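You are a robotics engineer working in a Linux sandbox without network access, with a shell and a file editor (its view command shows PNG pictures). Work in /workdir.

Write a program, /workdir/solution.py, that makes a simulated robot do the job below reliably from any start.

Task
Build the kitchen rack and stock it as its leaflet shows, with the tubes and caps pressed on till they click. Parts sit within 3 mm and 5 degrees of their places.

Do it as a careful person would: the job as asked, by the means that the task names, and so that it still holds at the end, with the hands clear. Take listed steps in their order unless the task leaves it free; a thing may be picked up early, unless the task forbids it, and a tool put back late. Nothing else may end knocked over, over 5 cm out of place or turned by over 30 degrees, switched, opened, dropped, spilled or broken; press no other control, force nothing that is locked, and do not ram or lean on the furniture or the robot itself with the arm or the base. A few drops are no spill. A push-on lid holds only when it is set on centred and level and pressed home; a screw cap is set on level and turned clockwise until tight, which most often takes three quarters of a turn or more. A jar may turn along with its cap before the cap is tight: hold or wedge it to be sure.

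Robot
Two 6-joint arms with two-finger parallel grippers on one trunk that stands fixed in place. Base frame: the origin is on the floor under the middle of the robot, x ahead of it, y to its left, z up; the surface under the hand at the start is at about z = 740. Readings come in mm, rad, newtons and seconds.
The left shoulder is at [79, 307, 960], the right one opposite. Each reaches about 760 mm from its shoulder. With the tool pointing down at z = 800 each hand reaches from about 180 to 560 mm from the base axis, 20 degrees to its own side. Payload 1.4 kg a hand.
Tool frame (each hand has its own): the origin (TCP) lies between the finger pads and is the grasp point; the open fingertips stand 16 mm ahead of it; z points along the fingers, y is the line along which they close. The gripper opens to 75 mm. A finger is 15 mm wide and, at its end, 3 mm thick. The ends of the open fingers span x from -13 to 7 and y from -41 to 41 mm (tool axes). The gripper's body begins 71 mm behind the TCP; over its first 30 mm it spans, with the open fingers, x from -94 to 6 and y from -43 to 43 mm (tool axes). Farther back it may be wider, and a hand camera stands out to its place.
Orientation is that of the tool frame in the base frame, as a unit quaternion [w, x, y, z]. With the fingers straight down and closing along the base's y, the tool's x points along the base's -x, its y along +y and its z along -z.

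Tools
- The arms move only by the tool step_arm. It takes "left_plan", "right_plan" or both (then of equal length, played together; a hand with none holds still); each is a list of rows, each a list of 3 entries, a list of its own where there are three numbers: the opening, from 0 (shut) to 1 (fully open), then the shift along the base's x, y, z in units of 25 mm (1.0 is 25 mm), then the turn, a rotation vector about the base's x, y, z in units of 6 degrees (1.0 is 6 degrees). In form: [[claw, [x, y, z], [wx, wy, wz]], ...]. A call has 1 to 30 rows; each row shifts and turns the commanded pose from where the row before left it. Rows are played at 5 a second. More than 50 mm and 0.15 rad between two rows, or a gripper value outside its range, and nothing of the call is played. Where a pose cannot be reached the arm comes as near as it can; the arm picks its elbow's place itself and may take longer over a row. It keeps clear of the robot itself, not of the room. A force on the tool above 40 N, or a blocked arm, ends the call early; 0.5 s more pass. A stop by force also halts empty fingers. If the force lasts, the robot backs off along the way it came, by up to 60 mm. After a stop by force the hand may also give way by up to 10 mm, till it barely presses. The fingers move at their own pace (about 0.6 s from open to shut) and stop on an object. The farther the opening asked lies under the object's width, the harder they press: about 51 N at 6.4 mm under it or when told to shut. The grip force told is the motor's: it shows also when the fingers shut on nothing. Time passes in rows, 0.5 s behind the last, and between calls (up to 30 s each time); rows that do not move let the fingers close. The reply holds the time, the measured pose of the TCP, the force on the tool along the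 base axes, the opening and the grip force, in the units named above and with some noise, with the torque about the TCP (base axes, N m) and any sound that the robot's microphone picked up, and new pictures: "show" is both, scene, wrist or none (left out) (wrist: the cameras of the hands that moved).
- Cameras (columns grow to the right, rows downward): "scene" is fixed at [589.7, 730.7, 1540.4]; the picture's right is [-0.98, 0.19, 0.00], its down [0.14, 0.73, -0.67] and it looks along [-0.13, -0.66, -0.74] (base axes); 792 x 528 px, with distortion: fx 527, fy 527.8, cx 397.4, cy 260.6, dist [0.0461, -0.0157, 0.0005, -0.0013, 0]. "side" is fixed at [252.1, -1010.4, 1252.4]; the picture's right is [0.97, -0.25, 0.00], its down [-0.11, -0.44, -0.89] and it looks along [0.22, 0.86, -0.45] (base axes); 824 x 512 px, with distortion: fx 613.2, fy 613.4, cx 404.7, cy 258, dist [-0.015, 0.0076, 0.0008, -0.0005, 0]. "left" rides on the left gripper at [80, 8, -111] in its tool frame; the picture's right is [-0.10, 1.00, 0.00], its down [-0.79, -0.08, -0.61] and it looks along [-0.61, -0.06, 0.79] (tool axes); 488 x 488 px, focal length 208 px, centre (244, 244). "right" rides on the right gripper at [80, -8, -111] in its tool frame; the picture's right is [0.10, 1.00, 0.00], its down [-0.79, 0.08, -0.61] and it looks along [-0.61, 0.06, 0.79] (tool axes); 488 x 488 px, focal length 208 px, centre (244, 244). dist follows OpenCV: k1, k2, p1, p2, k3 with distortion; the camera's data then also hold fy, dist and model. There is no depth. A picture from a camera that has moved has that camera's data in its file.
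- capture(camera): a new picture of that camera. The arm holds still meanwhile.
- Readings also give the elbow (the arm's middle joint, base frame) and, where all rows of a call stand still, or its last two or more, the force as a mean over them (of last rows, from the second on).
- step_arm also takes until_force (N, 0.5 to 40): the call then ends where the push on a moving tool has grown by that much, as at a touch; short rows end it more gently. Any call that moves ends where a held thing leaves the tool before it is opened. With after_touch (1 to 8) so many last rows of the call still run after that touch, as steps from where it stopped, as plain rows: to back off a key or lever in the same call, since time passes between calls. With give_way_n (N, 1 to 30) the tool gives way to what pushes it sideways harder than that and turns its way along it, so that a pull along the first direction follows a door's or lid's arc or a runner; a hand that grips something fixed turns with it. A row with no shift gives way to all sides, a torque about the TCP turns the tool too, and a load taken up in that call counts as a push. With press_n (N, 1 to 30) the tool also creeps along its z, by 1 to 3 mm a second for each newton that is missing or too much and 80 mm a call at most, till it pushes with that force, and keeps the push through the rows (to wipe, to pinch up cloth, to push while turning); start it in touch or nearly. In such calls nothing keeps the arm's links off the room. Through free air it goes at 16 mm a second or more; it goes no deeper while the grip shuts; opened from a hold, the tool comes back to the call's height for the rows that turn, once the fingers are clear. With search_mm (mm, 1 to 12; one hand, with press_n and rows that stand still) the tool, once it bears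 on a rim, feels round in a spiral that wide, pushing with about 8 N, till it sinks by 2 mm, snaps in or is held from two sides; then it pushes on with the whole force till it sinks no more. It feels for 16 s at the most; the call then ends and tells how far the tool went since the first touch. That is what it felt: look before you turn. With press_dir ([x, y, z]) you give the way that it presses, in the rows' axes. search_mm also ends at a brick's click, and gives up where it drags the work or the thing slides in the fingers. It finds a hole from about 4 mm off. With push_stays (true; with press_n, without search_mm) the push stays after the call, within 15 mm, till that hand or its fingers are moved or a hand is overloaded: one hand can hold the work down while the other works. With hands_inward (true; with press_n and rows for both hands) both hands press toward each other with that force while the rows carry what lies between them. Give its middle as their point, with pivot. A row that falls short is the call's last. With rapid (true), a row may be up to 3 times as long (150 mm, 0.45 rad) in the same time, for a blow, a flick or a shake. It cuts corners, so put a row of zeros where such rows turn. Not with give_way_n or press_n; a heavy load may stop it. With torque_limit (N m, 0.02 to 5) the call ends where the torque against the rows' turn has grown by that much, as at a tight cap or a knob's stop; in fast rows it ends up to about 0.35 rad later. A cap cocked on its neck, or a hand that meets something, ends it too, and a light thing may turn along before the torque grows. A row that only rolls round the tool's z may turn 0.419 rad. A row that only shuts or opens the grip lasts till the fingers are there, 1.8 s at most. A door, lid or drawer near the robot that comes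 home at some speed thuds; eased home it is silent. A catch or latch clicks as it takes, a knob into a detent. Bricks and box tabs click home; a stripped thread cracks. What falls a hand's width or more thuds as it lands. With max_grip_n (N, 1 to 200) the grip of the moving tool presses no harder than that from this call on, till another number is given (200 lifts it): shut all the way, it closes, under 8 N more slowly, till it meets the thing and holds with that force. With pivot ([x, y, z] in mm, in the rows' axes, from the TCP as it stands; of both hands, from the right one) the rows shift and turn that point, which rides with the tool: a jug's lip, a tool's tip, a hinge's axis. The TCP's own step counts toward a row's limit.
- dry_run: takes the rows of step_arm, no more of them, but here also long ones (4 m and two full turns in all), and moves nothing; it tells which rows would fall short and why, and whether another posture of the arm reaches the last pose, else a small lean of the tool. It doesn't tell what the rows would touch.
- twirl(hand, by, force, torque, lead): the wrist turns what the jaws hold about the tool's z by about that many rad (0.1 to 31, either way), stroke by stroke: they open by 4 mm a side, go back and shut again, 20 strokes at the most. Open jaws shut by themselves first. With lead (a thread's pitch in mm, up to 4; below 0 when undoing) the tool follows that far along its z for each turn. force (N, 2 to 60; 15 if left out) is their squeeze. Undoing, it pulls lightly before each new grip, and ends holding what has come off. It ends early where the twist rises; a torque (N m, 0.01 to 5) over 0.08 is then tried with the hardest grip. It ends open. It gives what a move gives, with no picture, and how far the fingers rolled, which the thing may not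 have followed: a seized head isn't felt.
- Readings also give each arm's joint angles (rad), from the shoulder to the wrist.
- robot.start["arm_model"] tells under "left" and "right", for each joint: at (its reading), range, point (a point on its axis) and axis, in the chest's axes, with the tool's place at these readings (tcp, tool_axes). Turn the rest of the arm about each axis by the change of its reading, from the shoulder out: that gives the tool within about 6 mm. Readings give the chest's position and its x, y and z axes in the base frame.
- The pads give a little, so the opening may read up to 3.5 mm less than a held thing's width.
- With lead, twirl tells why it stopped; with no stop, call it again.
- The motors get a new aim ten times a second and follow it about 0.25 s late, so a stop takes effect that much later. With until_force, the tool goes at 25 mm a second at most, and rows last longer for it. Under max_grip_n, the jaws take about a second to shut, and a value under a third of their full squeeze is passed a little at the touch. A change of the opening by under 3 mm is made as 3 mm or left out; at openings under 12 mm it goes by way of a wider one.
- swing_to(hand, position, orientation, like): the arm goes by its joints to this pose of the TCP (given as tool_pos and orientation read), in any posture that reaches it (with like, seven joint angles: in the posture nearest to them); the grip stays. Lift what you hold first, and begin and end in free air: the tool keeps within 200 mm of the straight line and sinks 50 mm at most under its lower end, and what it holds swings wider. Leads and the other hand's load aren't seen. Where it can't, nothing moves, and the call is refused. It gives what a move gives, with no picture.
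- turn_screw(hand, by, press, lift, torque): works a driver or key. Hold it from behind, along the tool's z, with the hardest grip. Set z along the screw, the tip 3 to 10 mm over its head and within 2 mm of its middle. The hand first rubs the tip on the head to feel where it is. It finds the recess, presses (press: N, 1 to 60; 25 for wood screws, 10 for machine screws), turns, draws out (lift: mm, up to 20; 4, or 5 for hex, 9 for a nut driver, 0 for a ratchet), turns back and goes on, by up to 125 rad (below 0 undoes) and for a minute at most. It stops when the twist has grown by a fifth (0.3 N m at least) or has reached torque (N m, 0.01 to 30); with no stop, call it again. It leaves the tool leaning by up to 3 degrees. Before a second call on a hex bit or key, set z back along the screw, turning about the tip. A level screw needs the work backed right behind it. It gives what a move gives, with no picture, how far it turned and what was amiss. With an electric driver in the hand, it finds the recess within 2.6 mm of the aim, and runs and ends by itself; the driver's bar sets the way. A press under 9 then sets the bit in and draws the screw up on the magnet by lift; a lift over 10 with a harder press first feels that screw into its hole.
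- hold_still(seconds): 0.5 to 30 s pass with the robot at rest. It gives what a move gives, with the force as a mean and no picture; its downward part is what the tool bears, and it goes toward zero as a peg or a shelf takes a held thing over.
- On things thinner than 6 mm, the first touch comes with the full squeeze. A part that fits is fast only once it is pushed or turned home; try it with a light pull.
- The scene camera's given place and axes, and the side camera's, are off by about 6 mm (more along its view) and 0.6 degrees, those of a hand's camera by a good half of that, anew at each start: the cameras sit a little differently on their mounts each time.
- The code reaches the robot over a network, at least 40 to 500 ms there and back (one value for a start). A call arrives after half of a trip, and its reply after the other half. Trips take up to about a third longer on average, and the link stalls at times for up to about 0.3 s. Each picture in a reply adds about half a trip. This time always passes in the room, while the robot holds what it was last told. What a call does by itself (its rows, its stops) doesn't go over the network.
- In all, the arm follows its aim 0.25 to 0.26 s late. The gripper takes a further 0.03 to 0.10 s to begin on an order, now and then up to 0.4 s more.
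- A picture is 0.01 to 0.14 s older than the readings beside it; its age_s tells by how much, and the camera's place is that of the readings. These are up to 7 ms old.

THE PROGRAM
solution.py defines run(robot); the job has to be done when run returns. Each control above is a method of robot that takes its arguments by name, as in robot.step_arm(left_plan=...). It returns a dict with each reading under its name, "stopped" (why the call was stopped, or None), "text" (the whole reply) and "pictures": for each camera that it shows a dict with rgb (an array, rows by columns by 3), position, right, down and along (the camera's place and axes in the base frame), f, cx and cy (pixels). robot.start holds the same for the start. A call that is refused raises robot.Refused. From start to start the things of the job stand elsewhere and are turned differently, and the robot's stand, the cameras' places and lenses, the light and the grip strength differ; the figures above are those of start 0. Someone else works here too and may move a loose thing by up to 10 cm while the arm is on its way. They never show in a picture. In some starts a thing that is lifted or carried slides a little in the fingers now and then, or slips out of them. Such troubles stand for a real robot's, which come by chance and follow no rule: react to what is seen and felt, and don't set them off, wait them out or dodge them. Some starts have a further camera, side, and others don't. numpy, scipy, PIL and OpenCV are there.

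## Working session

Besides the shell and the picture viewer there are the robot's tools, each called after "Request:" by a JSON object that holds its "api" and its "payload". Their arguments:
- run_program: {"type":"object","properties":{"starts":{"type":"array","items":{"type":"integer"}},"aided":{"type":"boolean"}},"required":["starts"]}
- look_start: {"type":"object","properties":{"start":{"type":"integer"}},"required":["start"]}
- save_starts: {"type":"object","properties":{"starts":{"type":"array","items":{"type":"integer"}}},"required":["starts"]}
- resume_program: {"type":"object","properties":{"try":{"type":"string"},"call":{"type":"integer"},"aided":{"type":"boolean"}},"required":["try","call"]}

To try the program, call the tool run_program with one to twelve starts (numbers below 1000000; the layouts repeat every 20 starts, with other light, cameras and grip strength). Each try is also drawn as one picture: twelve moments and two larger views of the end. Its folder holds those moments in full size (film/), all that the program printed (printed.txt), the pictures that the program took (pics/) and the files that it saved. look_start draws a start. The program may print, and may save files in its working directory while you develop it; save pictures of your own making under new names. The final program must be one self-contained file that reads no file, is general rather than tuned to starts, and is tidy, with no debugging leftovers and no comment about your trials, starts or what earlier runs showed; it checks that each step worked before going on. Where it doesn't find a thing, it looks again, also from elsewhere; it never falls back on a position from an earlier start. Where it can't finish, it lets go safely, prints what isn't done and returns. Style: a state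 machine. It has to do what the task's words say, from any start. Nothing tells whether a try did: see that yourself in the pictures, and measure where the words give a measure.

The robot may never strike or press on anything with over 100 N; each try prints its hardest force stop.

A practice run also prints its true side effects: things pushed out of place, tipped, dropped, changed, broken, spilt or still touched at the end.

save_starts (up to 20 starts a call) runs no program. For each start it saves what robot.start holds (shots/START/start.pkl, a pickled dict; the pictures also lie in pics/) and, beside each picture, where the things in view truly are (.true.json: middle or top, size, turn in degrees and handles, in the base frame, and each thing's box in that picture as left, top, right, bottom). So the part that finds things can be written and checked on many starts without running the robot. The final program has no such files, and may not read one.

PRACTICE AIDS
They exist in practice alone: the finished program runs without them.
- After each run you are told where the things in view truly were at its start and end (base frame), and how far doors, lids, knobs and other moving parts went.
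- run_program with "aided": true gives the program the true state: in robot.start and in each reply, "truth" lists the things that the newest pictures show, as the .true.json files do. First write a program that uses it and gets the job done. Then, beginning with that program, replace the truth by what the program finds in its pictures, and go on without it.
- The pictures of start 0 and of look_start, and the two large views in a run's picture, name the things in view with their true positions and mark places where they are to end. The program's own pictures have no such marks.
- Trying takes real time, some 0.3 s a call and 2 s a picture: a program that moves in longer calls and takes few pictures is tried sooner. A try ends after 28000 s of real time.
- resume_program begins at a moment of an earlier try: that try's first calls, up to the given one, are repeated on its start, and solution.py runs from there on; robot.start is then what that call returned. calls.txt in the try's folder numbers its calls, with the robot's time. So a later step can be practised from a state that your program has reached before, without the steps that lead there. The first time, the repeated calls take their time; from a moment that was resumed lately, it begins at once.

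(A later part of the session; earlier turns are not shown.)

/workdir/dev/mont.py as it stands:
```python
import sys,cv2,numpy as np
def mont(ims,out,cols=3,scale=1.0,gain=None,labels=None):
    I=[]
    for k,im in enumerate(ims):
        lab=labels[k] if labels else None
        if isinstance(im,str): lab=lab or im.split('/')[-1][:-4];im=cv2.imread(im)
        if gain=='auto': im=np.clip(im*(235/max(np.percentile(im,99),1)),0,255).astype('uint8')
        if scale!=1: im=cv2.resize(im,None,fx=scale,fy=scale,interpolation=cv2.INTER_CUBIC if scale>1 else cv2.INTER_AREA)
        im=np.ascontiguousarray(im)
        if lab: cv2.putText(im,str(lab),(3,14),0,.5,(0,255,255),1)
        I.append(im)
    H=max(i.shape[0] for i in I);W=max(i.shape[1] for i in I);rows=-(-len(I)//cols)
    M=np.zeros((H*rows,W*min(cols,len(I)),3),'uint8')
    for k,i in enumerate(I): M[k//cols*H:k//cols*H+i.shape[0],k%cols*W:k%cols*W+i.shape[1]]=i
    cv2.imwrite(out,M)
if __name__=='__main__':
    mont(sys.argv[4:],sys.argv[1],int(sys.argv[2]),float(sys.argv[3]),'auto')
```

```bash
cd /workdir; cat src/p9_job.py; cat dev/trace.py; cat dev/ev.sh
```

```text
# ---------------------------------------------------------------- the state machine

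MOST_TROUBLES, MOST_MOVES = 30, 70


class Job:
    """Each state is a method that does its work, checks it and returns the next state."""

    def __init__(self, robot):
        self.cell = Handler(robot)
        self.plan = Planner(self.cell)
        self.move, self.unfound = None, set()
        self.troubles = self.moves = 0

    def run(self):
        state = self.look_around
        while state is not None:
            state = self.step(state)

    def step(self, state):
        try:
            return state()
        except (Trouble, self.cell.robot.Refused) as trouble:
            print(f"{state.__name__}: {trouble}")
            self.troubles += 1
            return self.recover if self.troubles < MOST_TROUBLES else self.give_up

    def look_around(self):
        self.cell.overview()
        return self.find_parts

    def find_parts(self):
        self.cell.survey()
        self.cell.map_table()
        self.unfound = set(self.cell.lacking())
        return self.choose

    def choose(self):
        step = self.plan.next_step()
        if step is None:
            return self.finish
        if not self.unfound.issuperset(self.cell.lacking()):
            return self.find_parts
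        if "base" in self.unfound or all(p.kind != step[0] for p in self.plan.stock):
            self.troubles += MOST_TROUBLES // 4
            raise Trouble("not found: " + ", ".join(sorted(self.unfound)))
        self.move, self.moves = self.plan.next_move(), self.moves + 1
        if self.moves > MOST_MOVES:
            return self.give_up
        if self.move is None:
            for part in self.plan.stock:
                if part.kind == step[0]:
                    part.sightings = 1
                    part.loosen(lying_doubt(part.kind, part.pose, 10, 8))
            self.troubles += 2
            raise Trouble(f"no way to bring a {step[0]}")
        return self.tow if isinstance(self.move, Tow) else self.take

    def tow(self):
        self.cell.drag(self.move)
        self.plan.note_failure(self.move)
        self.move = None
        return self.choose

    def take(self):
        self.cell.take(self.move)
        return self.bring

    def bring(self):
        self.cell.bring(self.move)
        return self.fit

    def fit(self):
        cell, move = self.cell, self.move
        pressed = move.tray is not None and clicks(move.part.kind)
        for _ in range(3):
            if cell.press_on(move) if pressed else cell.lower(move):
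                return self.release
            cell.line_up(move)
        raise Trouble(f"the {move.part.kind} does not go home")

    def release(self):
        move = self.move
        self.cell.release(move)
        if move.tray is not None and not self.cell.in_place(move):
            move.part.put(move.part.pose, spread(4, 3, 0.5, 2))
            raise Trouble(f"the {move.part.kind} is off its place")
        self.move = None
        return self.choose

    def recover(self):
        cell = self.cell
        if self.move is not None:
            self.plan.note_failure(self.move)
            self.move = None
        for arm in cell.arms:
            cell.free_hand(arm)
        if cell.astray is not None:
            cell.find_rack(cell.astray)
            cell.astray = None
        return self.find_parts

    def finish(self):
        for arm in self.cell.arms:
            self.cell.park(arm)
        print("The rack is built and stocked.")

    def give_up(self):
        cell = self.cell
        for arm in cell.arms:
            with contextlib.suppress(Trouble, cell.robot.Refused):
                cell.free_hand(arm)
            with contextlib.suppress(Trouble, cell.robot.Refused):
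                if arm.held is not None:
                    cell.set_down(arm)
                cell.park(arm)
        undone = [f"{len(places)} x {step[0]}" for step in STEPS if (places := self.plan.open_places(*step))]
        print("Not done: " + ", ".join(undone) if undone else "The rack is built and stocked.")


def run(robot):
    Job(robot).run()


# ================= DEV TRACE
import sys,os,pickle,time,traceback,io
np.set_printoptions(precision=1,suppress=True,linewidth=220)
_NAME={'base':'rack base','beige shelf':'rack shelf','orange shelf':'rack shelf','cap':'corner cap','blue box':'food bag box','pink box':'glove box','yellow box':'baking paper box'}
class _Spy:
    def __init__(s,r): s.r=r;s.start=s.last=r.start;s.Refused=r.Refused;s.n=0;s.npic=0
    def __getattr__(s,k):
        f=getattr(s.r,k)
        def g(**kw):
            s.n+=1;r=f(**kw)
            if k=='dry_run':
                if 'fall short' in r['text']: print(f'   ?? #{s.n} dry',r['text'][:200])
                return r
            s.last=r
            x=' / '.join(l for l in r['text'].split('\n') if not l.startswith(('left_','right_','chest','t:','left joints','right joints','truth','heard','stops so far')) and l.strip())[:300]
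            if x: print(f'   ?? #{s.n}',x)
            if r.get('stopped') or r.get('heard'): print(f'   !! #{s.n} t{r["t"]}',r.get('stopped') or '',r.get('heard') or '')
            return r
        return g
def _truth(c,t):
    mid=apply(t.pose,t.shape.middle[None])[0]
    T=[x for x in c.robot.last.get('truth',[]) if x['name']==_NAME.get(t.kind,t.kind)]
    x=min(T,key=lambda x:norm(np.array(x['centre'])-mid),default=None)
    if x is None or norm(x['centre']-mid)>120: return ''
    return f"T{(x['centre']-mid).round().astype(int)}"+(f"y{(x['yaw']-heading(t.pose[:3,0])/DEG+90)%180-90:.0f}" if t.shape.radius>60 else '')+f"t{x['tilt']}/{np.degrees(np.arccos(np.clip(t.pose[2,2],-1,1))):.0f}"
_S=dict(fits=[],pic=None,c=None)
def _flush():
    pic,F,c=_S['pic'],_S['fits'],_S['c']
    if pic is None: return
    rgb=pic.rgb;im=cv2.resize(np.clip((rgb[...,::-1]/max(np.percentile(rgb,99),1))**.8*240,0,255).astype('uint8'),None,fx=2,fy=2,interpolation=cv2.INTER_CUBIC)
    for f in F:
        if not len(f.outline.points): continue
        uv=f.outline.pixels(f.pose);met=getattr(f,'met',np.zeros(len(uv)))
        if len(met)!=len(uv): met=np.zeros(len(uv))
        for u,b,m in zip(uv,f.outline.border,met): cv2.circle(im,tuple(np.int32(np.clip((u+.5)*2-.5,-99,2000)*16)),15,((0,255,0) if b else (255,255,0)) if m>.4 else (0,0,255),-1,cv2.LINE_AA,4)
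    cv2.imwrite(f'v{pic.n:04d}.jpg',im,[cv2.IMWRITE_JPEG_QUALITY,85])
    txt=[f"{f.kind[:8]}{'' if f.acc else ' NO'} q{f.quality:.2f} n{f.count:.0f} s{f.surprise:.1f}{getattr(f,'v','')} {f.step[:3]}{np.degrees(f.step[3:])} {f.tr}" for f in F if f.count and f.kind!='probe']
    if _S.get('state') in('look_around','find_parts'): txt=[t.split(' [')[0] for t in txt if ' NO' in t]
    print(f'  look #{pic.n} {pic.camera.kind[0]}',' | '.join(txt));_S['pic']=None;_S['fits']=[]
def _patch():
    fi,fa,pi,pl=Fit.__init__,Fit.accept,Cell.picture,Cell.play
    def init(s,picture,thing,*a,**k):
        fi(s,picture,thing,*a,**k);s.acc=False;s.kind=thing.kind;s.tr=_truth(_S['c'],thing) if _S['c'] and thing.kind in SHAPES else ''
        if picture is _S['pic'] and thing.kind!='probe': _S['fits'].append(s)
    def acc(s):
        fa(s);s.acc=True;s.tr=_truth(_S['c'],s.thing) if _S['c'] and s.thing.kind in SHAPES else ''
    def pic(s,reply,camera):
        _flush()
        with open(f's{s.robot.n:04d}.pkl','wb') as o: _P(o).dump((s,camera,{k:v for k,v in reply.items() if k!='pictures'},{k:v for k,v in reply['pictures'][camera.kind].items() if k!='rgb'},cv2.imencode('.png',reply['pictures'][camera.kind]['rgb'])[1],getattr(_S.get('job'),'move',None)))
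        p=pi(s,reply,camera);p.n=s.robot.n;_S.update(pic=p,c=s);return p
    def play(s,arm,commands=(),*a,**k):
        _flush();r=pl(s,arm,commands,*a,**k)
        if _S.get('state') in('fit','tow') or 'claw' in k:
            m=_S['job'].move;miss=''
            if arm.held is not None and hasattr(m,'turn'):
                G=s.over(m,0)@m.part.local;miss=f'miss {(m.part.pose-G)[:3,3]} {np.degrees(twist_of(m.part.pose@inverse(G))[3:])}'
            print(f"    #{s.robot.n} t{r['t']} {miss} lead {(arm.command-arm.reading)[:3,3]} F{arm.force} w{arm.opening} g{r[arm.name+'_grasp_force']}")
        return r
    Fit.__init__,Fit.accept,Cell.picture,Cell.play=init,acc,pic,play
    ju=Colours.judge
    def judge(s,pose):
        v=ju(s,pose)
        if _S['fits'] and _S['fits'][-1].outline.shape is s.shape and not hasattr(_S['fits'][-1],'v'): _S['fits'][-1].v=f' f{v.filled:.2f} v{v.in_view:.2f}'
        return v
    Colours.judge=judge
    st=Job.step
    def step(s,state):
        _flush();_S.update(state=state.__name__,job=s,c=s.cell);R=s.cell.robot
        if state.__name__ in('choose','take','bring','fit','tow','find_parts','recover','finish','release','check'): _save(s,state.__name__,f'ck{R.n:04d}_{state.__name__}.pkl')
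        m=s.move;d=''
        if state.__name__=='take':
            P=m.part.pose@m.hold;Q=m.goal@m.turn@GRIPS[m.part.kind].poses[m.grip]
            d=f"{m.part.kind} {m.arm.name} cost {m.cost:.1f} from {m.part.place} to {m.goal[:3,3]} {m.tray.kind if m.tray else 'table'} grip {m.grip} at {GRIPS[m.part.kind].points[m.grip]} open {m.opening}/{m.release} z {P[:3,2].round(2).tolist()} -> z {Q[:3,2].round(2).tolist()} x {Q[:3,0].round(2).tolist()} slack {m.arm.joints(P)[1]:.0f} {m.arm.joints(Q)[1]:.0f}"
        if state.__name__=='tow': d=f"{m.part.kind} {m.arm.name} {m.part.place} way {m.way} z {(m.part.pose@m.hook)[:3,2].round(2).tolist()}"
        print(f"== #{R.n} t{R.last['t']} {state.__name__} {d}")
        r=st(s,state);_flush();return r
    Job.step=step
class _P(pickle.Pickler):
    def persistent_id(s,o):
        if isinstance(o,_Spy): return 'robot'
        if isinstance(o,Shape):
            for k,v in SHAPES.items():
                if v is o: return 'S'+k
        if isinstance(o,type) and globals().get(o.__name__) is o and o.__module__==Job.__module__: return 'C'+o.__name__
def _save(job,state,f):
    with open(f,'wb') as o: _P(o).dump((job,state,job.cell.robot.n))
def _load(f,robot):
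    class U(pickle.Unpickler):
        def persistent_load(s,p): return robot if p=='robot' else SHAPES[p[1:]] if p[0]=='S' else globals()[p[1:]]
    return U(open(f,'rb')).load()
def run(robot):
    out=sys.stdout;sys.stdout=open('log.txt','w',buffering=1);R=_Spy(robot);_patch();t0=time.process_time()
    try:
        if robot.start['t']>1:
            job,state,R.n=_load(open('/workdir/dev/resume.txt').read().strip(),R)
            for a in job.cell.arms: a.read(robot.start)
            state=getattr(job,state)
            while state is not None: state=job.step(state)
        else: Job(R).run()
    except BaseException: traceback.print_exc(file=sys.stdout)
    _flush();print('END t',R.last['t'],'calls',R.n,'cpu',round(time.process_time()-t0))
    L=open('log.txt').read().split('\n');print('\n'.join([l[:150] for l in L if l and l[0] not in ' ='][-8:]),file=out)
#!/bin/bash
# events: ev.sh 026_21 [from to]
grep -v 'stops so far\|^  look\|^    #\|== .* \(choose\|bring\|fit\|release\|recover\|find_parts\) $' /workdir/runs/${1/_/_start}/log.txt | awk -v a=${2:-0} -v b=${3:-99999} '{ if (match($0,/#[0-9]+/)) n=substr($0,RSTART+1,RLENGTH-1)+0; if (n>=a && n<=b) print }' | sed -E 's/ +/ /g; s/ t[0-9.]+//; s/ at \[.*(open [0-9./]+).*slack/ \1 sl/; s/\.[0-9]+//g; s/\[ /[/g; s/\.? ?\]/]/g; s/^== //; s/ take / /; s/\. / /g' | grep -v '^ !! #[0-9]* snap$' | cut -c1-150 | head -${4:-45}
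```

```bash
cd /workdir; cat src/p3_vision.py
```

```text
# ---------------------------------------------------------------- belief and pictures

class Belief:
    """One Gaussian over the errors of the arms, the cameras and the parts' places."""

    def __init__(self):
        self.x, self.P = np.zeros(0), np.zeros((0, 0))
        self.things = []

    def add(self, spread, mean=0.0):
        at = slice(len(self.x), len(self.x) + len(spread))
        self.x = np.r_[self.x, np.zeros(len(spread)) + mean]
        self.P = np.pad(self.P, (0, len(spread)))
        self.forget(at, spread)
        return at

    def forget(self, at, spread):
        self.P[at], self.P[:, at] = 0, 0
        self.P[at, at] = np.diag(np.square(spread))

    def loosen(self, at, spread):
        self.P[at, at] += np.diag(np.square(spread))

    def replace(self, at, G):
        """From now on these six errors are G times those of before."""
        PG = self.P @ G.T
        self.P[:, at], self.P[at] = PG, PG.T
        self.P[at, at] = G @ PG

    def columns(self, at, block):
        J = np.zeros((6, len(self.x)))
        J[:, at] = block
        return J

    def update(self, G, step, information):
        """Takes in a fit that moved the twist G x by step and added this information on it."""
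        PG = self.P @ G.T
        S = G @ PG
        self.x += PG @ np.linalg.solve(S + 1e-12 * np.eye(6), step)
        self.P -= PG @ np.linalg.solve(information @ S + np.eye(6), information) @ PG.T
        self.P = (self.P + self.P.T) / 2
        for thing in self.things:
            change = nudge(self.x[thing.at])
            thing.local, self.x[thing.at] = thing.local @ change, 0
            into_new_axes = adjoint(inverse(change))
            self.P[thing.at] = into_new_axes @ self.P[thing.at]
            self.P[:, thing.at] = self.P[:, thing.at] @ into_new_axes.T


def spread(across, up, tilt, turn):
    """Doubt in a pose: mm across and along its z, degrees of tilt and of turn about its z."""
    return np.array([across, across, up, tilt * DEG, tilt * DEG, turn * DEG])


class Thing:
    """Anything with a pose, given in the world or in a parent (a hand or another thing)."""

    def __init__(self, belief, kind, shape, pose, doubt, parent=None):
        self.belief, self.kind, self.shape = belief, kind, shape
        self.local, self.parent, self.at = pose, parent, belief.add(doubt)
        belief.things.append(self)

    @property
    def pose(self):
        return self.local if self.parent is None else self.parent.pose @ self.local

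    @property
    def place(self):
        return self.pose[:3, 3]

    def jacobian(self):
        J = self.belief.columns(self.at, adjoint(self.pose))
        return J if self.parent is None else J + self.parent.jacobian()

    def put(self, local, doubt, parent=None):
        self.local, self.parent = local, parent
        self.belief.forget(self.at, doubt)

    def loosen(self, doubt, axes=np.eye(4)):
        """Adds doubt, which is given along axes that have this pose on the thing."""
        root = adjoint(axes) * doubt
        self.belief.P[self.at, self.at] += root @ root.T


class Picture:
    """A camera's picture, with its colours measured against the table's."""

    def __init__(self, data, camera, table_colour):
        self.camera, self.silhouettes = camera, {}
        self.rgb = data["rgb"].astype(np.float32)
        self.size = np.array(self.rgb.shape[1::-1])
        self.focal, self.centre = data["f"], np.array([data["cx"], data["cy"]]) - 0.5
        soft = cv2.GaussianBlur(self.rgb, (0, 0), 1.0)
        self.noise = 1.0 + 2.0 * np.median(np.abs(self.rgb - soft)[::3, ::3])
        self.light = soft.mean(2) + 2
        self.table_colour = np.float32(table_colour)
        self.colour = np.log(soft[..., [0, 2]] + 2) - np.log(soft[..., 1:2] + 2) - self.table_colour

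    def true_table_colour(self, hand):
        """The colour that most of the table has in this picture."""
        grid = np.mgrid[240:720:8, -520:580:8, TABLE_Z:TABLE_Z + 1].reshape(3, -1).T
        local = apply(inverse(self.camera.pose), grid)
        colours, found = self.lookup(self.colour, local[self.lookup(~self.covered([hand]), local)]), np.zeros(2)
        for width in (0.25, 0.15, 0.1, 0.1):
            found = np.median(colours[norm(colours - found) < width], 0)
        return self.table_colour + found

    def project(self, points):
        """Pixels of points given in the camera's axes."""
        return points[..., :2] / np.maximum(points[..., 2:], 1) * self.focal + self.centre

    def pixels(self, points, border=3):
        uv = self.project(points)
        return uv, (points[..., 2] > 15) & (uv > border).all(-1) & (uv < self.size - 1 - border).all(-1)

    def likeness(self, colours, window=(slice(None), slice(None))):
        """From 0 to 1, how well each pixel has one of these colours."""
        off = [(self.colour[window] - np.float32(c[:2])) / np.float32(c[2:]) for c in colours]
        return np.exp(-0.5 * np.min([(o * o).sum(-1) for o in off], 0))

    def edge_field(self, colours, blur, faint, window=(slice(None), slice(None))):
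        """For each pixel, the slope (x, y) of its likeness to these colours, and the tensor (xx, xy, yy) of any edge there."""
        layers = np.dstack([self.likeness(colours, window), self.colour[window] * 5, np.log(self.light[window]) * 2])
        layers = cv2.GaussianBlur(layers.astype(np.float32), (0, 0), blur)
        gy, gx = (g * np.float32(2.5 * np.hypot(blur, 1)) for g in np.gradient(layers, axis=(0, 1)))
        tensor = np.dstack([(a[..., 1:] * b[..., 1:]).sum(2) for a, b in ((gx, gx), (gx, gy), (gy, gy))])
        return np.dstack([gx[..., 0], gy[..., 0], tensor / (tensor[..., :1] + tensor[..., 2:] + faint)])

    def dark(self):
        """From 0 to 1, how much darker each pixel is than its surroundings."""
        usual = cv2.medianBlur(np.uint8(np.minimum(self.light, 255)), 61) + np.float32(1)
        return np.clip((0.5 - self.light / usual) / 0.15, 0, 1)

    def wood(self):
        return self.likeness(WOOD) * (1 - self.dark)

    def silhouette(self, thing):
        """On a coarse grid, the pixels whose rays meet the thing."""
        width, height = self.size
        uv = np.mgrid[1.5:width:4, 1.5:height:4].T
        rays = unit(np.dstack([(uv - self.centre) / self.focal, np.ones(uv.shape[:2])])).reshape(-1, 3)
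        pose = inverse(self.camera.pose) @ thing.pose
        return np.isfinite(thing.shape.depth(inverse(pose)[:3, 3], rays @ pose[:3, :3])).reshape(uv.shape[:2])

    def covered(self, things):
        """The pixels that show one of these things, or lie next to one."""
        for thing in things:
            if thing not in self.silhouettes:
                self.silhouettes[thing] = self.silhouette(thing)
        mask = np.uint8(np.any([self.silhouettes[thing] for thing in things], 0))
        return cv2.dilate(cv2.resize(mask, tuple(self.size), interpolation=cv2.INTER_NEAREST), np.ones((5, 5), np.uint8)) > 0

    def lookup(self, image, points):
        """The image's values at points given in the camera's axes; zero beyond its borders."""
        uv = np.clip(self.project(points) + 1.5, 0, self.size + 1).astype(int) * (points[..., 2:] > 15)
        return np.pad(image, ((1, 1), (1, 1)) + ((0, 0),) * (image.ndim - 2))[uv[..., 1], uv[..., 0]]

    def sample(self, image, uv):
        flat = uv.reshape(len(uv), -1, 2).astype(np.float32)
        values = cv2.remap(image, flat, None, cv2.INTER_LINEAR, borderMode=cv2.BORDER_REPLICATE)
        return values.reshape(uv.shape[:-1] + image.shape[2:])


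class Outline:
    """The edges of a shape that a picture should show, with the shape at a pose in the camera's axes.

    Each edge may show a little off its true place, and more so on shiny metal: these are its biases.
    """

    def __init__(self, picture, shape, pose, screens):
        self.picture, self.shape = picture, shape
        eye = inverse(pose)[:3, 3]
        samples = shape.edges(eye)
        seen = picture.pixels(apply(pose, samples[0]), 4)[1]
        points, steps, edge, crease = (values[seen] for values in samples)
        at = apply(pose, points)
        along = picture.project(apply(pose, points + steps)) - picture.project(at)
        normal = unit(along)[:, ::-1] * (1, -1)
        aside = np.c_[normal, np.zeros(len(at))] * at[:, 2:] / picture.focal
        far = norm(at)
        own = shape.depth(eye, unit(np.vstack([at + 0.9 * aside, at - 0.9 * aside])) @ pose[:3, :3]).reshape(2, -1)
        wide = unit(np.vstack([at + 2.5 * aside, at - 2.5 * aside]))
        other = np.full(len(wide), np.inf)
        for screen, screen_pose in screens:
            other = np.minimum(other, screen.depth(inverse(screen_pose)[:3, 3], wide @ screen_pose[:3, :3]))
        free = (own.max(0) > far - 2.5) & (other.reshape(2, -1).min(0) > far - 3)
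        stands_out = (own.max(0) > far + 7) & (own.min(0) < far + 7)
        keep = free & (stands_out | crease) & (norm(along) > 0.15)
        outward = np.where(own[0] < own[1], -1, 1)
        self.points, self.normal = points[keep], (normal * outward[:, None])[keep]
        doubt = outward * np.where(crease | (not shape.shiny), 0.25, 0.9)
        self.biases = (edge[keep, None] == np.unique(edge[keep])) * doubt[keep, None]
        self.border = np.isinf(own.max(0))[keep]
        self.half = np.clip(norm(along), 0.7, 3.0)[keep]
        self.weight = np.where(self.border, 1.0, np.where(crease[keep] & shape.shiny, 1.5, 0.35)) * np.clip(norm(along)[keep], 0.3, 1.5) / 1.5

    def pixels(self, pose):
        return self.picture.project(apply(pose, self.points))

    def slopes(self, pose):
        """How each sample's pixel moves with a twist in the shape's axes."""
        step = np.array([0.05] * 3 + [0.0005] * 3)
        return np.moveaxis((self.pixels(pose @ nudge(np.diag(step))) - self.pixels(pose)) / step[:, None, None], 0, -1)

    def scorer(self, pose, blur, reach):
        """A function that rates many poses near this one by how well the edges meet the picture."""
        picture, uv = self.picture, self.pixels(pose)
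        low = np.clip(uv.min(0) - reach, 0, picture.size - 8).astype(int)
        high = np.clip(uv.max(0) + reach, low + 8, picture.size).astype(int)
        window = (slice(low[1], high[1]), slice(low[0], high[0]))
        field = np.pad(picture.edge_field(self.shape.colours, blur, 0.4, window), ((1, 1), (1, 1), (0, 0)))
        pick = np.unique(np.linspace(0, len(uv) - 1, 160).astype(int))
        (nx, ny), border = self.normal[pick].T, self.border[pick]
        mix = np.c_[-nx * border, -ny * border, nx * nx - 0.3, 2 * nx * ny, ny * ny - 0.3]
        mix = np.float32(mix * self.weight[pick, None] / self.weight[pick].sum())

        def score(poses):
            at = np.clip(picture.project(apply(poses, self.points[pick])) - low + 1.5, 0, high - low + 1).astype(int)
            return np.einsum("hsk,sk->h", field[at[..., 1], at[..., 0]], mix)
        return score

    def find_edges(self, pose, reach):
        """Offsets along each normal at which the picture has an edge, and how sure each one is."""
        picture, uv = self.picture, self.pixels(pose)
        s = np.arange(-reach - 3.5, reach + 3.6, 0.5)
        along = self.normal[:, ::-1] * (1, -1) * self.half[:, None]
        grid = uv[:, None, None] + s[:, None, None] * self.normal[:, None, None]
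        profile = picture.sample(picture.rgb, grid + np.linspace(-1, 1, 5)[:, None] * along[:, None, None]).mean(2)
        inner, outer = profile[:, 3:-6] + profile[:, 4:-5], profile[:, 5:-4] + profile[:, 6:-3]
        inner, outer = (inner + profile[:, 2:-7]) / 3, (outer + profile[:, 7:-2]) / 3
        level = norm(profile).mean(1, keepdims=True) + 5
        hue = norm(np.cross(inner, outer)) / level
        shade = np.abs(norm(outer) - norm(inner))
        strength = np.hypot(hue, shade * np.where(self.border, 0.2, 0.5)[:, None])
        before, here, after = strength[:, :-2], strength[:, 1:-1], strength[:, 2:]
        offset = s[5:-6] + 0.25 + 0.25 * np.clip((before - after) / np.minimum(before - 2 * here + after, -1e-6), -1, 1)
        floor = 0.012 * level + 0.25 * picture.noise
        sure = ((here >= before) & (here > after)) * here ** 2 / (here ** 2 + floor ** 2)
        sure *= np.minimum(here / (strength.max(1, keepdims=True) + 1e-6) * 2, 1)
        inside = np.log(profile[:, 1:-10] + 2)
        off = [(inside[..., [0, 2]] - inside[..., 1:2] - picture.table_colour - c[:2]) / c[2:] for c in self.shape.colours]
        alike = np.exp(-0.125 * np.min([(o * o).sum(-1) for o in off], 0))
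        return offset, sure * np.where(self.border[:, None], 0.3 + 0.7 * alike, 1)


class Fit:
    """The pose of a thing that best explains one picture, given what was believed before."""

    def __init__(self, picture, thing, screens, roughly_there=False):
        self.thing, self.quality, self.count = thing, 0.0, 0
        to_camera = inverse(picture.camera.pose)
        screens = [(shape, to_camera @ pose) for shape, pose in screens]
        self.start = to_camera @ thing.pose
        self.G = adjoint(inverse(thing.pose)) @ (thing.jacobian() - picture.camera.jacobian())
        self.prior = self.G @ thing.belief.P @ self.G.T + np.diag(spread(0.05, 0.05, 0.02, 0.02) ** 2)
        self.sight = np.r_[inverse(self.start)[:3, 3], 0, 0, 0]
        self.pixel = norm(self.sight) / picture.focal
        self.cloud = self.prior
        if roughly_there:
            near = np.diag(spread(4, 4, 4.5, 4.5) ** 2) + np.outer(self.sight, self.sight) * 0.03 ** 2
            self.cloud = np.linalg.inv(np.linalg.inv(self.prior) + np.linalg.inv(near))
        self.step, self.surprise = np.zeros(6), 0.0
        for stage in (self.search, self.refine, self.refine):
            self.outline = Outline(picture, thing.shape, self.pose, screens)
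            if self.outline.weight.sum() < 6:
                self.quality = self.count = 0.0
                return
            stage()

    @property
    def pose(self):
        return self.start @ nudge(self.step)

    def search(self):
        """Narrows a cloud of guesses down to the best, from coarse to fine."""
        slopes = self.outline.slopes(self.start)
        doubt = np.sqrt(np.percentile(np.einsum("sik,kl,sil->s", slopes, self.cloud, slopes), 80))
        if doubt < 1.0:
            return
        rng, root = np.random.default_rng(0), np.linalg.cholesky(self.cloud)
        guesses = rng.normal(size=(int(np.clip(200 * doubt, 400, 2500)), 6)) * 1.3
        blur = np.clip(doubt / 3, 1.2, 4)
        for width in (0.45, 0.3, 0.2, 0.12, 0.08):
            score = self.outline.scorer(self.start, blur, 4 * doubt + 8)
            rating = score(self.start @ nudge(guesses @ root.T)) - 0.004 * (guesses ** 2).sum(1)
            best = guesses[np.argsort(-rating)[:20]]
            pairs = rng.integers(0, 20, (3, 350))
            fresh = best[pairs[0] // 2] + 0.6 * (best[pairs[1]] - best[pairs[2]])
            guesses = np.vstack([best, fresh + rng.normal(size=fresh.shape) * width * min(1, 3 / doubt)])
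            blur = max(blur * 0.7, 0.8)
        self.step = root @ best[0]

    def refine(self):
        outline = self.outline
        offset, sure = outline.find_edges(self.pose, 3)
        J = np.c_[np.einsum("si,sik->sk", outline.normal, outline.slopes(self.pose)), outline.biases]
        state = np.r_[self.step, np.zeros(J.shape[1] - 6)]
        offset, stiffness = offset + (J @ state)[:, None], np.eye(len(state))
        stiffness[:6, :6] = np.linalg.inv(self.prior)
        scale = min(1, 40 / outline.weight.sum()) / 0.4 ** 2
        for width in (1.5, 1.1, 0.8, 0.7, 0.6):
            miss = offset - (J @ state)[:, None]
            vote = sure * np.exp(-0.5 * (miss / width) ** 2)
            total = vote.sum(1)
            weight = scale * outline.weight * total / (total + 0.15)
            whole = J.T @ (J * weight[:, None]) + stiffness
            state += np.linalg.solve(whole, J.T @ (weight * (vote * miss).sum(1) / (total + 1e-9)) - stiffness @ state)
        self.step, self.information = state[:6], np.linalg.inv(np.linalg.inv(whole)[:6, :6]) - stiffness[:6, :6]
        self.met = (sure * (np.abs(miss) < 0.9)).max(1)
        self.quality = np.average(self.met, weights=outline.weight)
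        self.count = outline.weight.sum()
        self.surprise = np.sqrt(self.step @ stiffness[:6, :6] @ self.step)

    def accept(self):
        """Takes the fit in, allowing for errors that all its edges share."""
        shared = np.diag((spread(0.3, 0.3, 0.15, 0.15) * self.pixel) ** 2)
        shared += np.outer(self.sight, self.sight) * (0.002 + 0.4 * self.pixel / self.thing.shape.radius) ** 2
        soften = np.linalg.inv(np.eye(6) + self.information @ shared)
        information = soften @ self.information
        stiffness = np.linalg.inv(self.prior)
        step = np.linalg.solve(stiffness + information, soften @ (stiffness + self.information) @ self.step)
        self.thing.belief.update(self.G, step, information)
```

```bash
cd /workdir; cat src/p4_arm.py; cat dev/snap.py dev/ov.py dev/calib.py dev/ed.py
```

```text
# ---------------------------------------------------------------- arms

class Arm:
    """One arm: its readings, its command, and the model of how the true pose departs from them."""

    def __init__(self, belief, name, readings):
        self.belief, self.name, self.side = belief, name, 1 if name == "left" else -1
        self.offsets = belief.add(np.array([1, 1, 1, 2, 2, 2]) * DEG, np.array([0, 0.4, 0, 0, 0, 0]) * DEG)
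        self.waves = belief.add(np.full(12, 0.5 * DEG))
        self.backlash = belief.add(np.full(6, 0.08 * DEG), 0.08 * DEG)
        self.footing = belief.add(spread(6, 4, 0.6, 0.3), np.array([0, 0, 0, 0, -0.6 * DEG, 0]))
        self.rest = belief.add(self.REST)
        self.berth = shift(280, 520 * self.side, 1030) @ aimed(45 * DEG * self.side, 15 * DEG)
        self.q, self.lag, self.held, self.opening = None, np.zeros(6), None, -1
        self.fingers = Thing(belief, "fingers", None, frame(), spread(0.1, 0.1, 0.05, 0.05), self)
        self.read(readings)
        self.command, self.claw = self.reading, min(1.0, self.opening / FULL_OPENING)
        right, along = np.array([-0.0977 * self.side, 0.9952, 0]), np.array([-0.61, -0.0597 * self.side, 0.7902])
        mount = frame(Rotation.from_matrix(np.c_[right, np.cross(along, right), along]).as_matrix(), (80.6, 8 * self.side, -110.6))
        self.camera = Thing(belief, name, None, mount, spread(2.5, 3.5, 0.4, 0.4), self)

    REST = spread(0.9, 0.9, 0.3, 0.3)

    def read(self, readings):
        w, x, y, z = readings[self.name + "_orientation"]
        self.reading = frame(Rotation.from_quat([x, y, z, w]).as_matrix(), readings[self.name + "_tool_pos"])
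        self.force = np.array(readings.get(self.name + "_mean force", readings[self.name + "_ft_force"]), float)
        opening = readings[self.name + "_gripper_width"]
        if abs(opening - self.opening) > 0.25:
            self.opening, self.fingers.shape = opening, hand_shape(opening)
        q = joints_for(self.side, self.reading)[0]
        if self.q is not None and np.abs(q - self.q).max() > 0.0015:
            self.lag = np.clip(self.lag + (q - self.q) / (0.15 * DEG), -1, 1)
            keep = np.exp(-norm(q - self.q) / 0.8 - 0.04)
            belief = self.belief
            belief.x[self.rest] *= keep
            belief.P[self.rest] *= keep
            belief.P[:, self.rest] *= keep
            belief.loosen(self.rest, self.REST * np.sqrt(1 - keep ** 2))
        self.q = q

    def joint_errors(self, q):
        x = self.belief.x
        return x[self.offsets] + x[self.waves][:6] * np.sin(q) + x[self.waves][6:] * np.cos(q) - x[self.backlash] * self.lag

    @property
    def foot(self):
        origin = shift(60, 300 * self.side, 920)
        return origin @ nudge(self.belief.x[self.footing]) @ inverse(origin)

    @property
    def links(self):
        return [self.foot @ T for T in link_frames(self.side, self.q + self.joint_errors(self.q))]

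    @property
    def pose(self):
        """Where the tool truly is."""
        return self.tool_at(self.q)

    def tool_at(self, q):
        return self.foot @ link_frames(self.side, q + self.joint_errors(q))[-1] @ nudge(self.belief.x[self.rest])

    def jacobian(self):
        belief, signs = self.belief, (-self.side, 1, 1, 1, self.side, self.side)
        axes = np.array([s * adjoint(T)[:, 3 + k] for T, k, s in zip(self.links, (2, 1, 1, 1, 0, 2), signs)]).T
        J = belief.columns(self.offsets, axes)
        J[:, self.waves] = np.c_[axes * np.sin(self.q), axes * np.cos(self.q)]
        J[:, self.backlash] = -axes * self.lag
        J[:, self.footing] = adjoint(shift(60, 300 * self.side, 920))
        J[:, self.rest] = adjoint(self.pose)
        return J

    def joints(self, tool):
        """Joint readings at which the tool truly has these poses, and the slack left there."""
        q, slack = joints_for(self.side, inverse(self.foot) @ tool @ inverse(nudge(self.belief.x[self.rest])))
        q = q - self.joint_errors(q - self.joint_errors(q))
        return q, np.minimum(slack, joint_slack(q))

    def reading_for(self, tool):
        return link_frames(self.side, self.joints(tool)[0])[-1]

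    def balls(self, q, opening, load=None):
        """Places and radii of balls that fill the hand, the forearm and a load (shape, pose in the hand)."""
        hand = hand_balls(self.side, opening)
        if load is not None:
            hand = np.vstack([hand, np.c_[apply(load[1], load[0].balls[:, :3]), load[0].balls[:, 3]]])
        links = link_frames(self.side, q + self.joint_errors(q))
        places = [apply(self.tool_at(q), hand[:, :3]), apply(links[2], FOREARM_BALLS[:, :3]), apply(links[3], WRIST_BALLS[:, :3])]
        return np.concatenate(places, -2), np.r_[hand[:, 3], FOREARM_BALLS[:, 3], WRIST_BALLS[:, 3]]

    @property
    def load(self):
        return None if self.held is None else (self.held.shape, self.held.local)


from core import *
import core,types
class _Dummy: pass
def _load(f):
    class U(pickle.Unpickler):
        def persistent_load(s,p): return None if p=='robot' else SHAPES[p[1:]] if p[0]=='S' else getattr(core,p[1:])
    return U(open(f,'rb')).load()
def rdir(run): return '/workdir/runs/'+run.replace('_','_start')
@functools.cache
def colours(run):
    o={}
    for n in snaps(run)[1::-1]:
        c,p=snap(run,n,dict(left=USUAL_TABLE,right=USUAL_TABLE));o[p.camera.kind]=p.true_table_colour(p.camera.parent.fingers)
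    return o
def snap(run,n,tc=None):
    c,cam,reply,data,png,move=_load(f'{rdir(run)}/s{n:04d}.pkl');data['rgb']=cv2.imdecode(png,1);reply['pictures']={cam.kind:data}
    c.reply,c.move=reply,move;upgrade(c)
    if tc or int(run[:3])<30: c.table_colours=tc or colours(run)
    return c,c.picture(reply,cam)
def upgrade(c):
    if not hasattr(c,'unsafe'):
        c.unsafe=[];c.lost={}
        if not hasattr(c.belief,'things'): c.belief.things=[*c.parts,c.probe]+[t for a in c.arms for t in (a.fingers,a.camera)]
        for p in c.parts:
            if not hasattr(p,'evidence'): p.evidence=-3 if p.kind=='short tube' else 3
def snaps(run): return sorted(int(f[-8:-4]) for f in glob.glob(rdir(run)+'/s[0-9]*.pkl'))
def ck(run,name): return _load(glob.glob(f'{rdir(run)}/ck{name}*.pkl')[0])
COL={'base':(60,160,60),'beige shelf':(170,200,210),'orange shelf':(40,130,240),'cap':(0,120,0),'blue box':(220,120,40),'pink box':(200,120,240),'yellow box':(0,210,230),'long tube':(60,60,60),'short tube':(140,140,140)}
def topmap(c,s='',sc=2.5):
    W,H=int(1600/sc),int(950/sc);im=np.full((H,W,3),255,'uint8');px=lambda p:np.int32(np.c_[(800-p[:,1])/sc,(1000-p[:,0])/sc])
    if getattr(c,'to_edge',None) is not None:
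        G=TABLE_GRID.reshape(-1,3)
        for u,e,f in zip(px(G),c.to_edge.ravel(),c.to_unseen.ravel()):
            if e==0: cv2.circle(im,tuple(map(int,u)),2,(170,170,255) if f<0 else (225,225,225),-1)
    for t in c.parts: cv2.fillConvexPoly(im,cv2.convexHull(px(apply(t.pose,t.shape.corners))),COL[t.kind])
    for y in (300,-300): cv2.circle(im,tuple(map(int,px(np.array([[60,y,0]]))[0])),int(600/sc),(200,200,200),1)
    cv2.putText(im,str(s),(5,20),0,.6,(0,0,0));cv2.rectangle(im,(0,0),(W-1,H-1),(0,0,0));return im
def start_of(run):
    import json
    o,_=snap(run,0);pics={}
    for k in('left','right'):
        d=json.load(open(f'{rdir(run)}/pics/000_{k}.json'));d['rgb']=cv2.imread(f'{rdir(run)}/pics/000_{k}.png')[...,::-1];pics[k]=d
    class R: start=dict(o.reply,pictures=pics)
    return R
from snap import *
from lab import truth,kind_of
for run in sys.argv[1:]:
    N=snaps(run);c=Scout(start_of(run));Q=[]
    for n in N[1:9]:
        o,p=snap(run,n)
        for a in c.arms: a.read(o.reply)
        a=c.arms[p.camera.kind=='right'];p=c.picture(o.reply,a.camera);f=c.fit(p,a.fingers);Q.append(f'{f.quality:.2f}/{f.surprise:.0f}'[1:]);c.measure(p,a.fingers);c.scan(p)
    T=[t for t in o.reply['truth'] if kind_of(t)];E=[]
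    for p in c.parts:
        d=min((np.array(t['centre'])-p.middle for t in T if family(kind_of(t))==family(p.kind)),key=norm,default=np.ones(3)*99)
        if norm(d)<45: E.append(d[:2])
    E=np.array(E);x=c.belief.x
    print(run,c.lacking(),len(E),'mean',E.mean(0).round(),'sd',E.std(0).round(1),*[x[a.footing][:3].round() for a in c.arms],*Q)
from snap import *
from snap import _load
from lab import kind_of
for run in sys.argv[1].split(','):
  N=snaps(run)
  for n in [min(N,key=lambda k:abs(k-int(m))) for m in sys.argv[2:]]:
    c,cam,r,*_=_load(f'{rdir(run)}/s{n:04d}.pkl');T=[t for t in r['truth'] if kind_of(t)];E=[]
    for q in c.parts:
        d=min((np.array(t['centre'])-q.middle for t in T if family(kind_of(t))==family(q.kind)),key=norm,default=np.ones(3)*99)
        if norm(d)<40 and not isinstance(q.parent,Arm): E.append(d[:2])
    x=c.belief.x;f=lambda v:' '.join(f'{k:.1f}' for k in v)
    print(run,n,np.mean(E,0).round(),np.std(E,0).round(),*['| '+f(x[a.offsets]/DEG)+' ft '+f(np.r_[x[a.footing][:3],x[a.footing][3:]/DEG])+' cam '+f(a.camera.local[:3,3]-(80.6,8*a.side,-110.6)) for a in c.arms])
import glob
def sub(f,a,b,n=1):
    f=glob.glob(f'/workdir/src/{f}_*.py')[0] if '/' not in f else f
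    s=open(f).read(); assert a in s,(f,a); assert n==0 or s.count(a)==1,(f,a,s.count(a)); open(f,'w').write(s.replace(a,b))
def func(f,name,text):
    """replace def/class block"""
    import re
    f=glob.glob(f'/workdir/src/{f}_*.py')[0];L=open(f).read().split('\n')
    I=[i for i,l in enumerate(L) if re.match(rf'\s*(def|class) {name}\b',l)];assert len(I)==1,(name,I);i=I[0];ind=len(L[i])-len(L[i].lstrip());j=i+1
    while j<len(L) and (not L[j].strip() or len(L[j])-len(L[j].lstrip())>ind): j+=1
    while not L[j-1].strip(): j-=1
    if not text.strip():
        while L[i-1].strip().startswith('@'): i-=1
        while not L[i-1].strip(): i-=1
    L[i:j]=text.strip('\n').split('\n') if text.strip() else [];open(f,'w').write('\n'.join(L))
```

```bash
cd /workdir/dev; export OMP_NUM_THREADS=1; cat core.py; time python3 ov.py 030_42 030_45 030_40; python3 calib.py 030_42,030_45 2 4 6 8 10 12 14 16 18 20 | cut -c1-220
```

```text
import glob
for _f in sorted(glob.glob('/workdir/src/p*.py')):
    exec(compile(open(_f).read(),_f,'exec'),globals())
import pickle,sys
sys.path.insert(0,'/workdir/dev')
from mont import mont
np.set_printoptions(precision=2,suppress=True,linewidth=170)
def bright(rgb): return np.clip((rgb[...,::-1]/max(np.percentile(rgb,99),1))**.8*240,0,255).astype('uint8')
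def draw(pic,fits,sc=3,crop=True,pad=12):
    im=cv2.resize(bright(pic.rgb),None,fx=sc,fy=sc,interpolation=cv2.INTER_CUBIC);U=[]
    for F in fits:
        if not len(F.outline.points): continue
        uv=F.outline.pixels(F.pose);U.append(uv);met=getattr(F,'met',np.zeros(len(uv)))
        if len(met)!=len(uv): met=np.zeros(len(uv))
        for u,b,m in zip(uv,F.outline.border,met): cv2.circle(im,tuple(np.int32(((u+.5)*sc-.5)*16)),15,((0,255,0) if b else (255,255,0)) if m>.4 else (0,0,255),-1,cv2.LINE_AA,4)
    if crop and U:
        U=np.vstack(U);a=np.int32(np.maximum(U.min(0)-pad,0)*sc);b=np.int32((U.max(0)+pad)*sc);im=im[a[1]:b[1],a[0]:b[0]]
    return np.ascontiguousarray(im)
030_42 ['orange shelf', 'short tube'] 17 mean [-10.   0.] sd [5.6 9.2] [-10.  -7.   3.] [10.  7.  7.] .86/1 .86/0 .82/0 .83/0 .77/1 .75/1 .77/1 .78/1
030_45 ['base', 'orange shelf', 'pink box', 'blue box', 'cap', 'long tube', 'short tube'] 6 mean [ 7. 30.] sd [16.2  9.4] [ -6. -12.   3.] [ 6. 12.  5.] .77/1 .78/0 .85/1 .81/2 .86/1 .87/0 .77/0 .80/1
030_40 ['short tube'] 16 mean [2. 5.] sd [1.5 2.4] [0. 3. 2.] [-0. -3.  3.] .85/1 .85/0 .89/1 .89/1 .86/1 .87/1 .80/0 .85/0
030_42 3 nan nan | 0.0 0.4 0.0 0.0 0.0 0.0 ft 0.0 0.0 0.0 0.0 -0.6 0.0 cam -1.1 -0.6 3.0 | 0.0 0.4 0.0 0.0 0.0 0.0 ft 0.0 0.0 0.0 0.0 -0.6 0.0 cam 4.7 -1.5 -1.8
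030_42 3 nan nan | 0.0 0.4 0.0 0.0 0.0 0.0 ft 0.0 0.0 0.0 0.0 -0.6 0.0 cam -1.1 -0.6 3.0 | 0.0 0.4 0.0 0.0 0.0 0.0 ft 0.0 0.0 0.0 0.0 -0.6 0.0 cam 4.7 -1.5 -1.8
030_42 5 [5. 5.] [5. 5.] | 0.0 -0.2 -0.6 -0.6 1.4 -1.2 ft 0.0 -0.0 1.5 0.2 -0.8 -0.0 cam -1.1 -0.5 3.0 | 0.0 0.4 0.0 0.0 0.0 0.0 ft 0.0 0.0 0.0 0.0 -0.6 0.0 cam 4.7 -1.5 -1.8
030_42 7 [-9. -2.] [2. 3.] | 0.0 0.3 -0.8 -1.4 1.6 1.6 ft -0.0 -0.0 1.5 0.1 -0.6 -0.0 cam -1.1 -0.7 3.0 | 0.0 0.4 0.0 0.0 0.0 0.0 ft 0.0 0.0 0.0 0.0 -0.6 0.0 cam 4.7 -1.5 -1.8
030_42 9 [-12.  -3.] [2. 3.] | -0.0 0.5 -0.9 -1.7 1.7 1.5 ft -0.0 -0.0 1.9 -0.1 -0.6 0.0 cam -1.2 -0.8 3.0 | 0.0 0.4 0.0 0.0 0.0 0.0 ft 0.0 0.0 0.0 0.0 -0.6 0.0 cam 4.7 -1.5 -1.8
030_42 12 [-15.  -1.] [1. 3.] | 0.2 0.9 -1.1 -2.1 1.7 1.3 ft -0.1 -0.0 2.9 -0.1 -0.5 -0.0 cam -1.2 -0.8 2.9 | 0.0 0.4 0.0 0.0 0.0 0.0 ft 0.0 0.0 0.0 0.0 -0.6 0.0 cam 4.7 -1.5 -1.8
030_42 14 [-17.  -7.] [3. 4.] | -0.5 0.9 -1.1 -2.1 1.7 1.4 ft 0.6 -2.9 2.8 -0.1 -0.6 0.0 cam -1.2 -0.8 2.9 | -0.5 -0.4 -0.6 -2.1 -4.2 2.6 ft -0.7 2.9 0.1 0.2 -1.0 -0.0 cam 4.9 -1.6 -1.6
030_42 16 [-12.   6.] [1. 2.] | 0.2 0.9 -1.1 -2.1 1.6 1.4 ft -2.3 -7.5 2.7 -0.0 -0.6 -0.0 cam -1.2 -0.9 2.9 | -0.5 -0.0 -0.9 -1.1 -2.6 2.7 ft 2.3 7.5 2.3 -0.2 -0.9 -0.0 cam 5.0 -1.6 -1.6
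030_42 18 [-5. 14.] [12. 14.] | 0.9 0.9 -1.1 -2.0 1.6 1.4 ft -4.9 -12.6 2.6 0.0 -0.6 -0.1 cam -1.2 -0.9 2.9 | -0.5 0.3 -1.3 -0.5 -1.1 1.9 ft 4.9 12.8 4.4 -0.3 -1.1 -0.0 cam 5.1 -1.5 -1.5
030_42 21 [-9.  2.] [ 7. 14.] | 1.5 0.8 -1.1 -1.9 1.6 1.3 ft -7.2 -5.6 2.9 -0.0 -0.6 -0.1 cam -1.2 -0.9 2.9 | -0.4 0.8 -0.8 0.2 -1.5 0.8 ft 7.3 5.7 3.1 -1.5 -2.4 -0.1 cam 5.0 -1.6 -1.7
030_45 3 nan nan | 0.0 0.4 0.0 0.0 0.0 0.0 ft 0.0 0.0 0.0 0.0 -0.6 0.0 cam -2.9 -1.9 1.9 | 0.0 0.4 0.0 0.0 0.0 0.0 ft 0.0 0.0 0.0 0.0 -0.6 0.0 cam 2.7 -2.0 -1.7
030_45 3 nan nan | 0.0 0.4 0.0 0.0 0.0 0.0 ft 0.0 0.0 0.0 0.0 -0.6 0.0 cam -2.9 -1.9 1.9 | 0.0 0.4 0.0 0.0 0.0 0.0 ft 0.0 0.0 0.0 0.0 -0.6 0.0 cam 2.7 -2.0 -1.7
030_45 5 [16.  9.] [4. 5.] | 0.0 0.5 0.1 2.7 0.3 -0.2 ft 0.0 -0.0 2.1 0.0 -0.6 0.0 cam -3.0 -1.9 1.9 | 0.0 0.4 0.0 0.0 0.0 0.0 ft 0.0 0.0 0.0 0.0 -0.6 0.0 cam 2.7 -2.0 -1.7
030_45 7 [13.  3.] [1. 2.] | 0.0 0.5 0.1 2.6 0.6 1.4 ft 0.0 -0.0 1.9 -0.0 -0.5 -0.0 cam -2.9 -2.1 2.0 | 0.0 0.4 0.0 0.0 0.0 0.0 ft 0.0 0.0 0.0 0.0 -0.6 0.0 cam 2.7 -2.0 -1.7
030_45 9 [10.  0.] [2. 2.] | 0.0 0.7 0.1 2.4 1.0 1.9 ft -0.0 -0.0 1.8 -0.1 -0.7 -0.0 cam -3.1 -2.3 1.9 | 0.0 0.4 0.0 0.0 0.0 0.0 ft 0.0 0.0 0.0 0.0 -0.6 0.0 cam 2.7 -2.0 -1.7
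030_45 12 [8. 0.] [2. 3.] | 0.1 1.0 0.0 2.2 1.3 2.0 ft -0.0 -0.1 2.7 -0.3 -0.9 -0.0 cam -3.0 -2.4 2.0 | 0.0 0.4 0.0 0.0 0.0 0.0 ft 0.0 0.0 0.0 0.0 -0.6 0.0 cam 2.7 -2.0 -1.7
030_45 14 [11.  9.] [2. 4.] | 0.7 1.0 0.0 2.2 1.2 1.9 ft -0.3 -3.3 2.8 -0.3 -0.9 -0.1 cam -3.0 -2.4 2.0 | 0.6 -0.1 -0.5 -0.2 -5.6 0.1 ft 0.3 3.3 1.4 0.3 -0.9 0.1 cam 2.3 -2.5 -2.0
030_45 16 [11. 11.] [2. 4.] | 0.9 1.0 0.0 2.2 1.2 1.9 ft -0.4 -4.0 2.8 -0.3 -0.9 -0.1 cam -3.0 -2.4 2.0 | 0.7 -0.3 -0.2 0.4 -5.1 1.8 ft 0.4 4.0 1.4 0.3 -1.0 0.1 cam 2.3 -2.5 -2.0
030_45 18 [16. 20.] [5. 4.] | 1.7 1.0 0.0 2.2 1.1 1.9 ft -3.1 -7.1 2.7 -0.2 -0.9 -0.2 cam -3.0 -2.4 2.0 | 0.9 -0.2 -0.6 -0.9 -3.6 -2.0 ft 3.2 7.2 1.8 0.5 -0.9 0.1 cam 2.3 -2.7 -1.9
030_45 21 [ 5. 26.] [9. 4.] | 1.6 1.0 -0.0 2.2 1.1 2.0 ft 1.4 -14.3 3.1 -0.2 -0.9 -0.1 cam -3.0 -2.5 2.0 | 2.2 -0.2 -0.8 -0.5 -1.4 -0.6 ft -1.4 14.4 2.5 -0.4 -1.5 0.2 cam 2.5 -2.2 -2.0
real	0m56.527s
user	0m56.100s
sys	0m0.480s
numpy/_core/fromnumeric.py:3860: RuntimeWarning: Mean of empty slice.
  return _methods._mean(a, axis=axis, dtype=dtype,
numpy/_core/_methods.py:144: RuntimeWarning: invalid value encountered in scalar divide
  ret = ret.dtype.type(ret / rcount)
numpy/_core/_methods.py:222: RuntimeWarning: Degrees of freedom <= 0 for slice
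  ret = _var(a, axis=axis, dtype=dtype, out=out, ddof=ddof,
numpy/_core/_methods.py:180: RuntimeWarning: invalid value encountered in divide
  arrmean = um.true_divide(arrmean, div, out=arrmean,
numpy/_core/_methods.py:214: RuntimeWarning: invalid value encountered in scalar divide
  ret = ret.dtype.type(ret / rcount)
```

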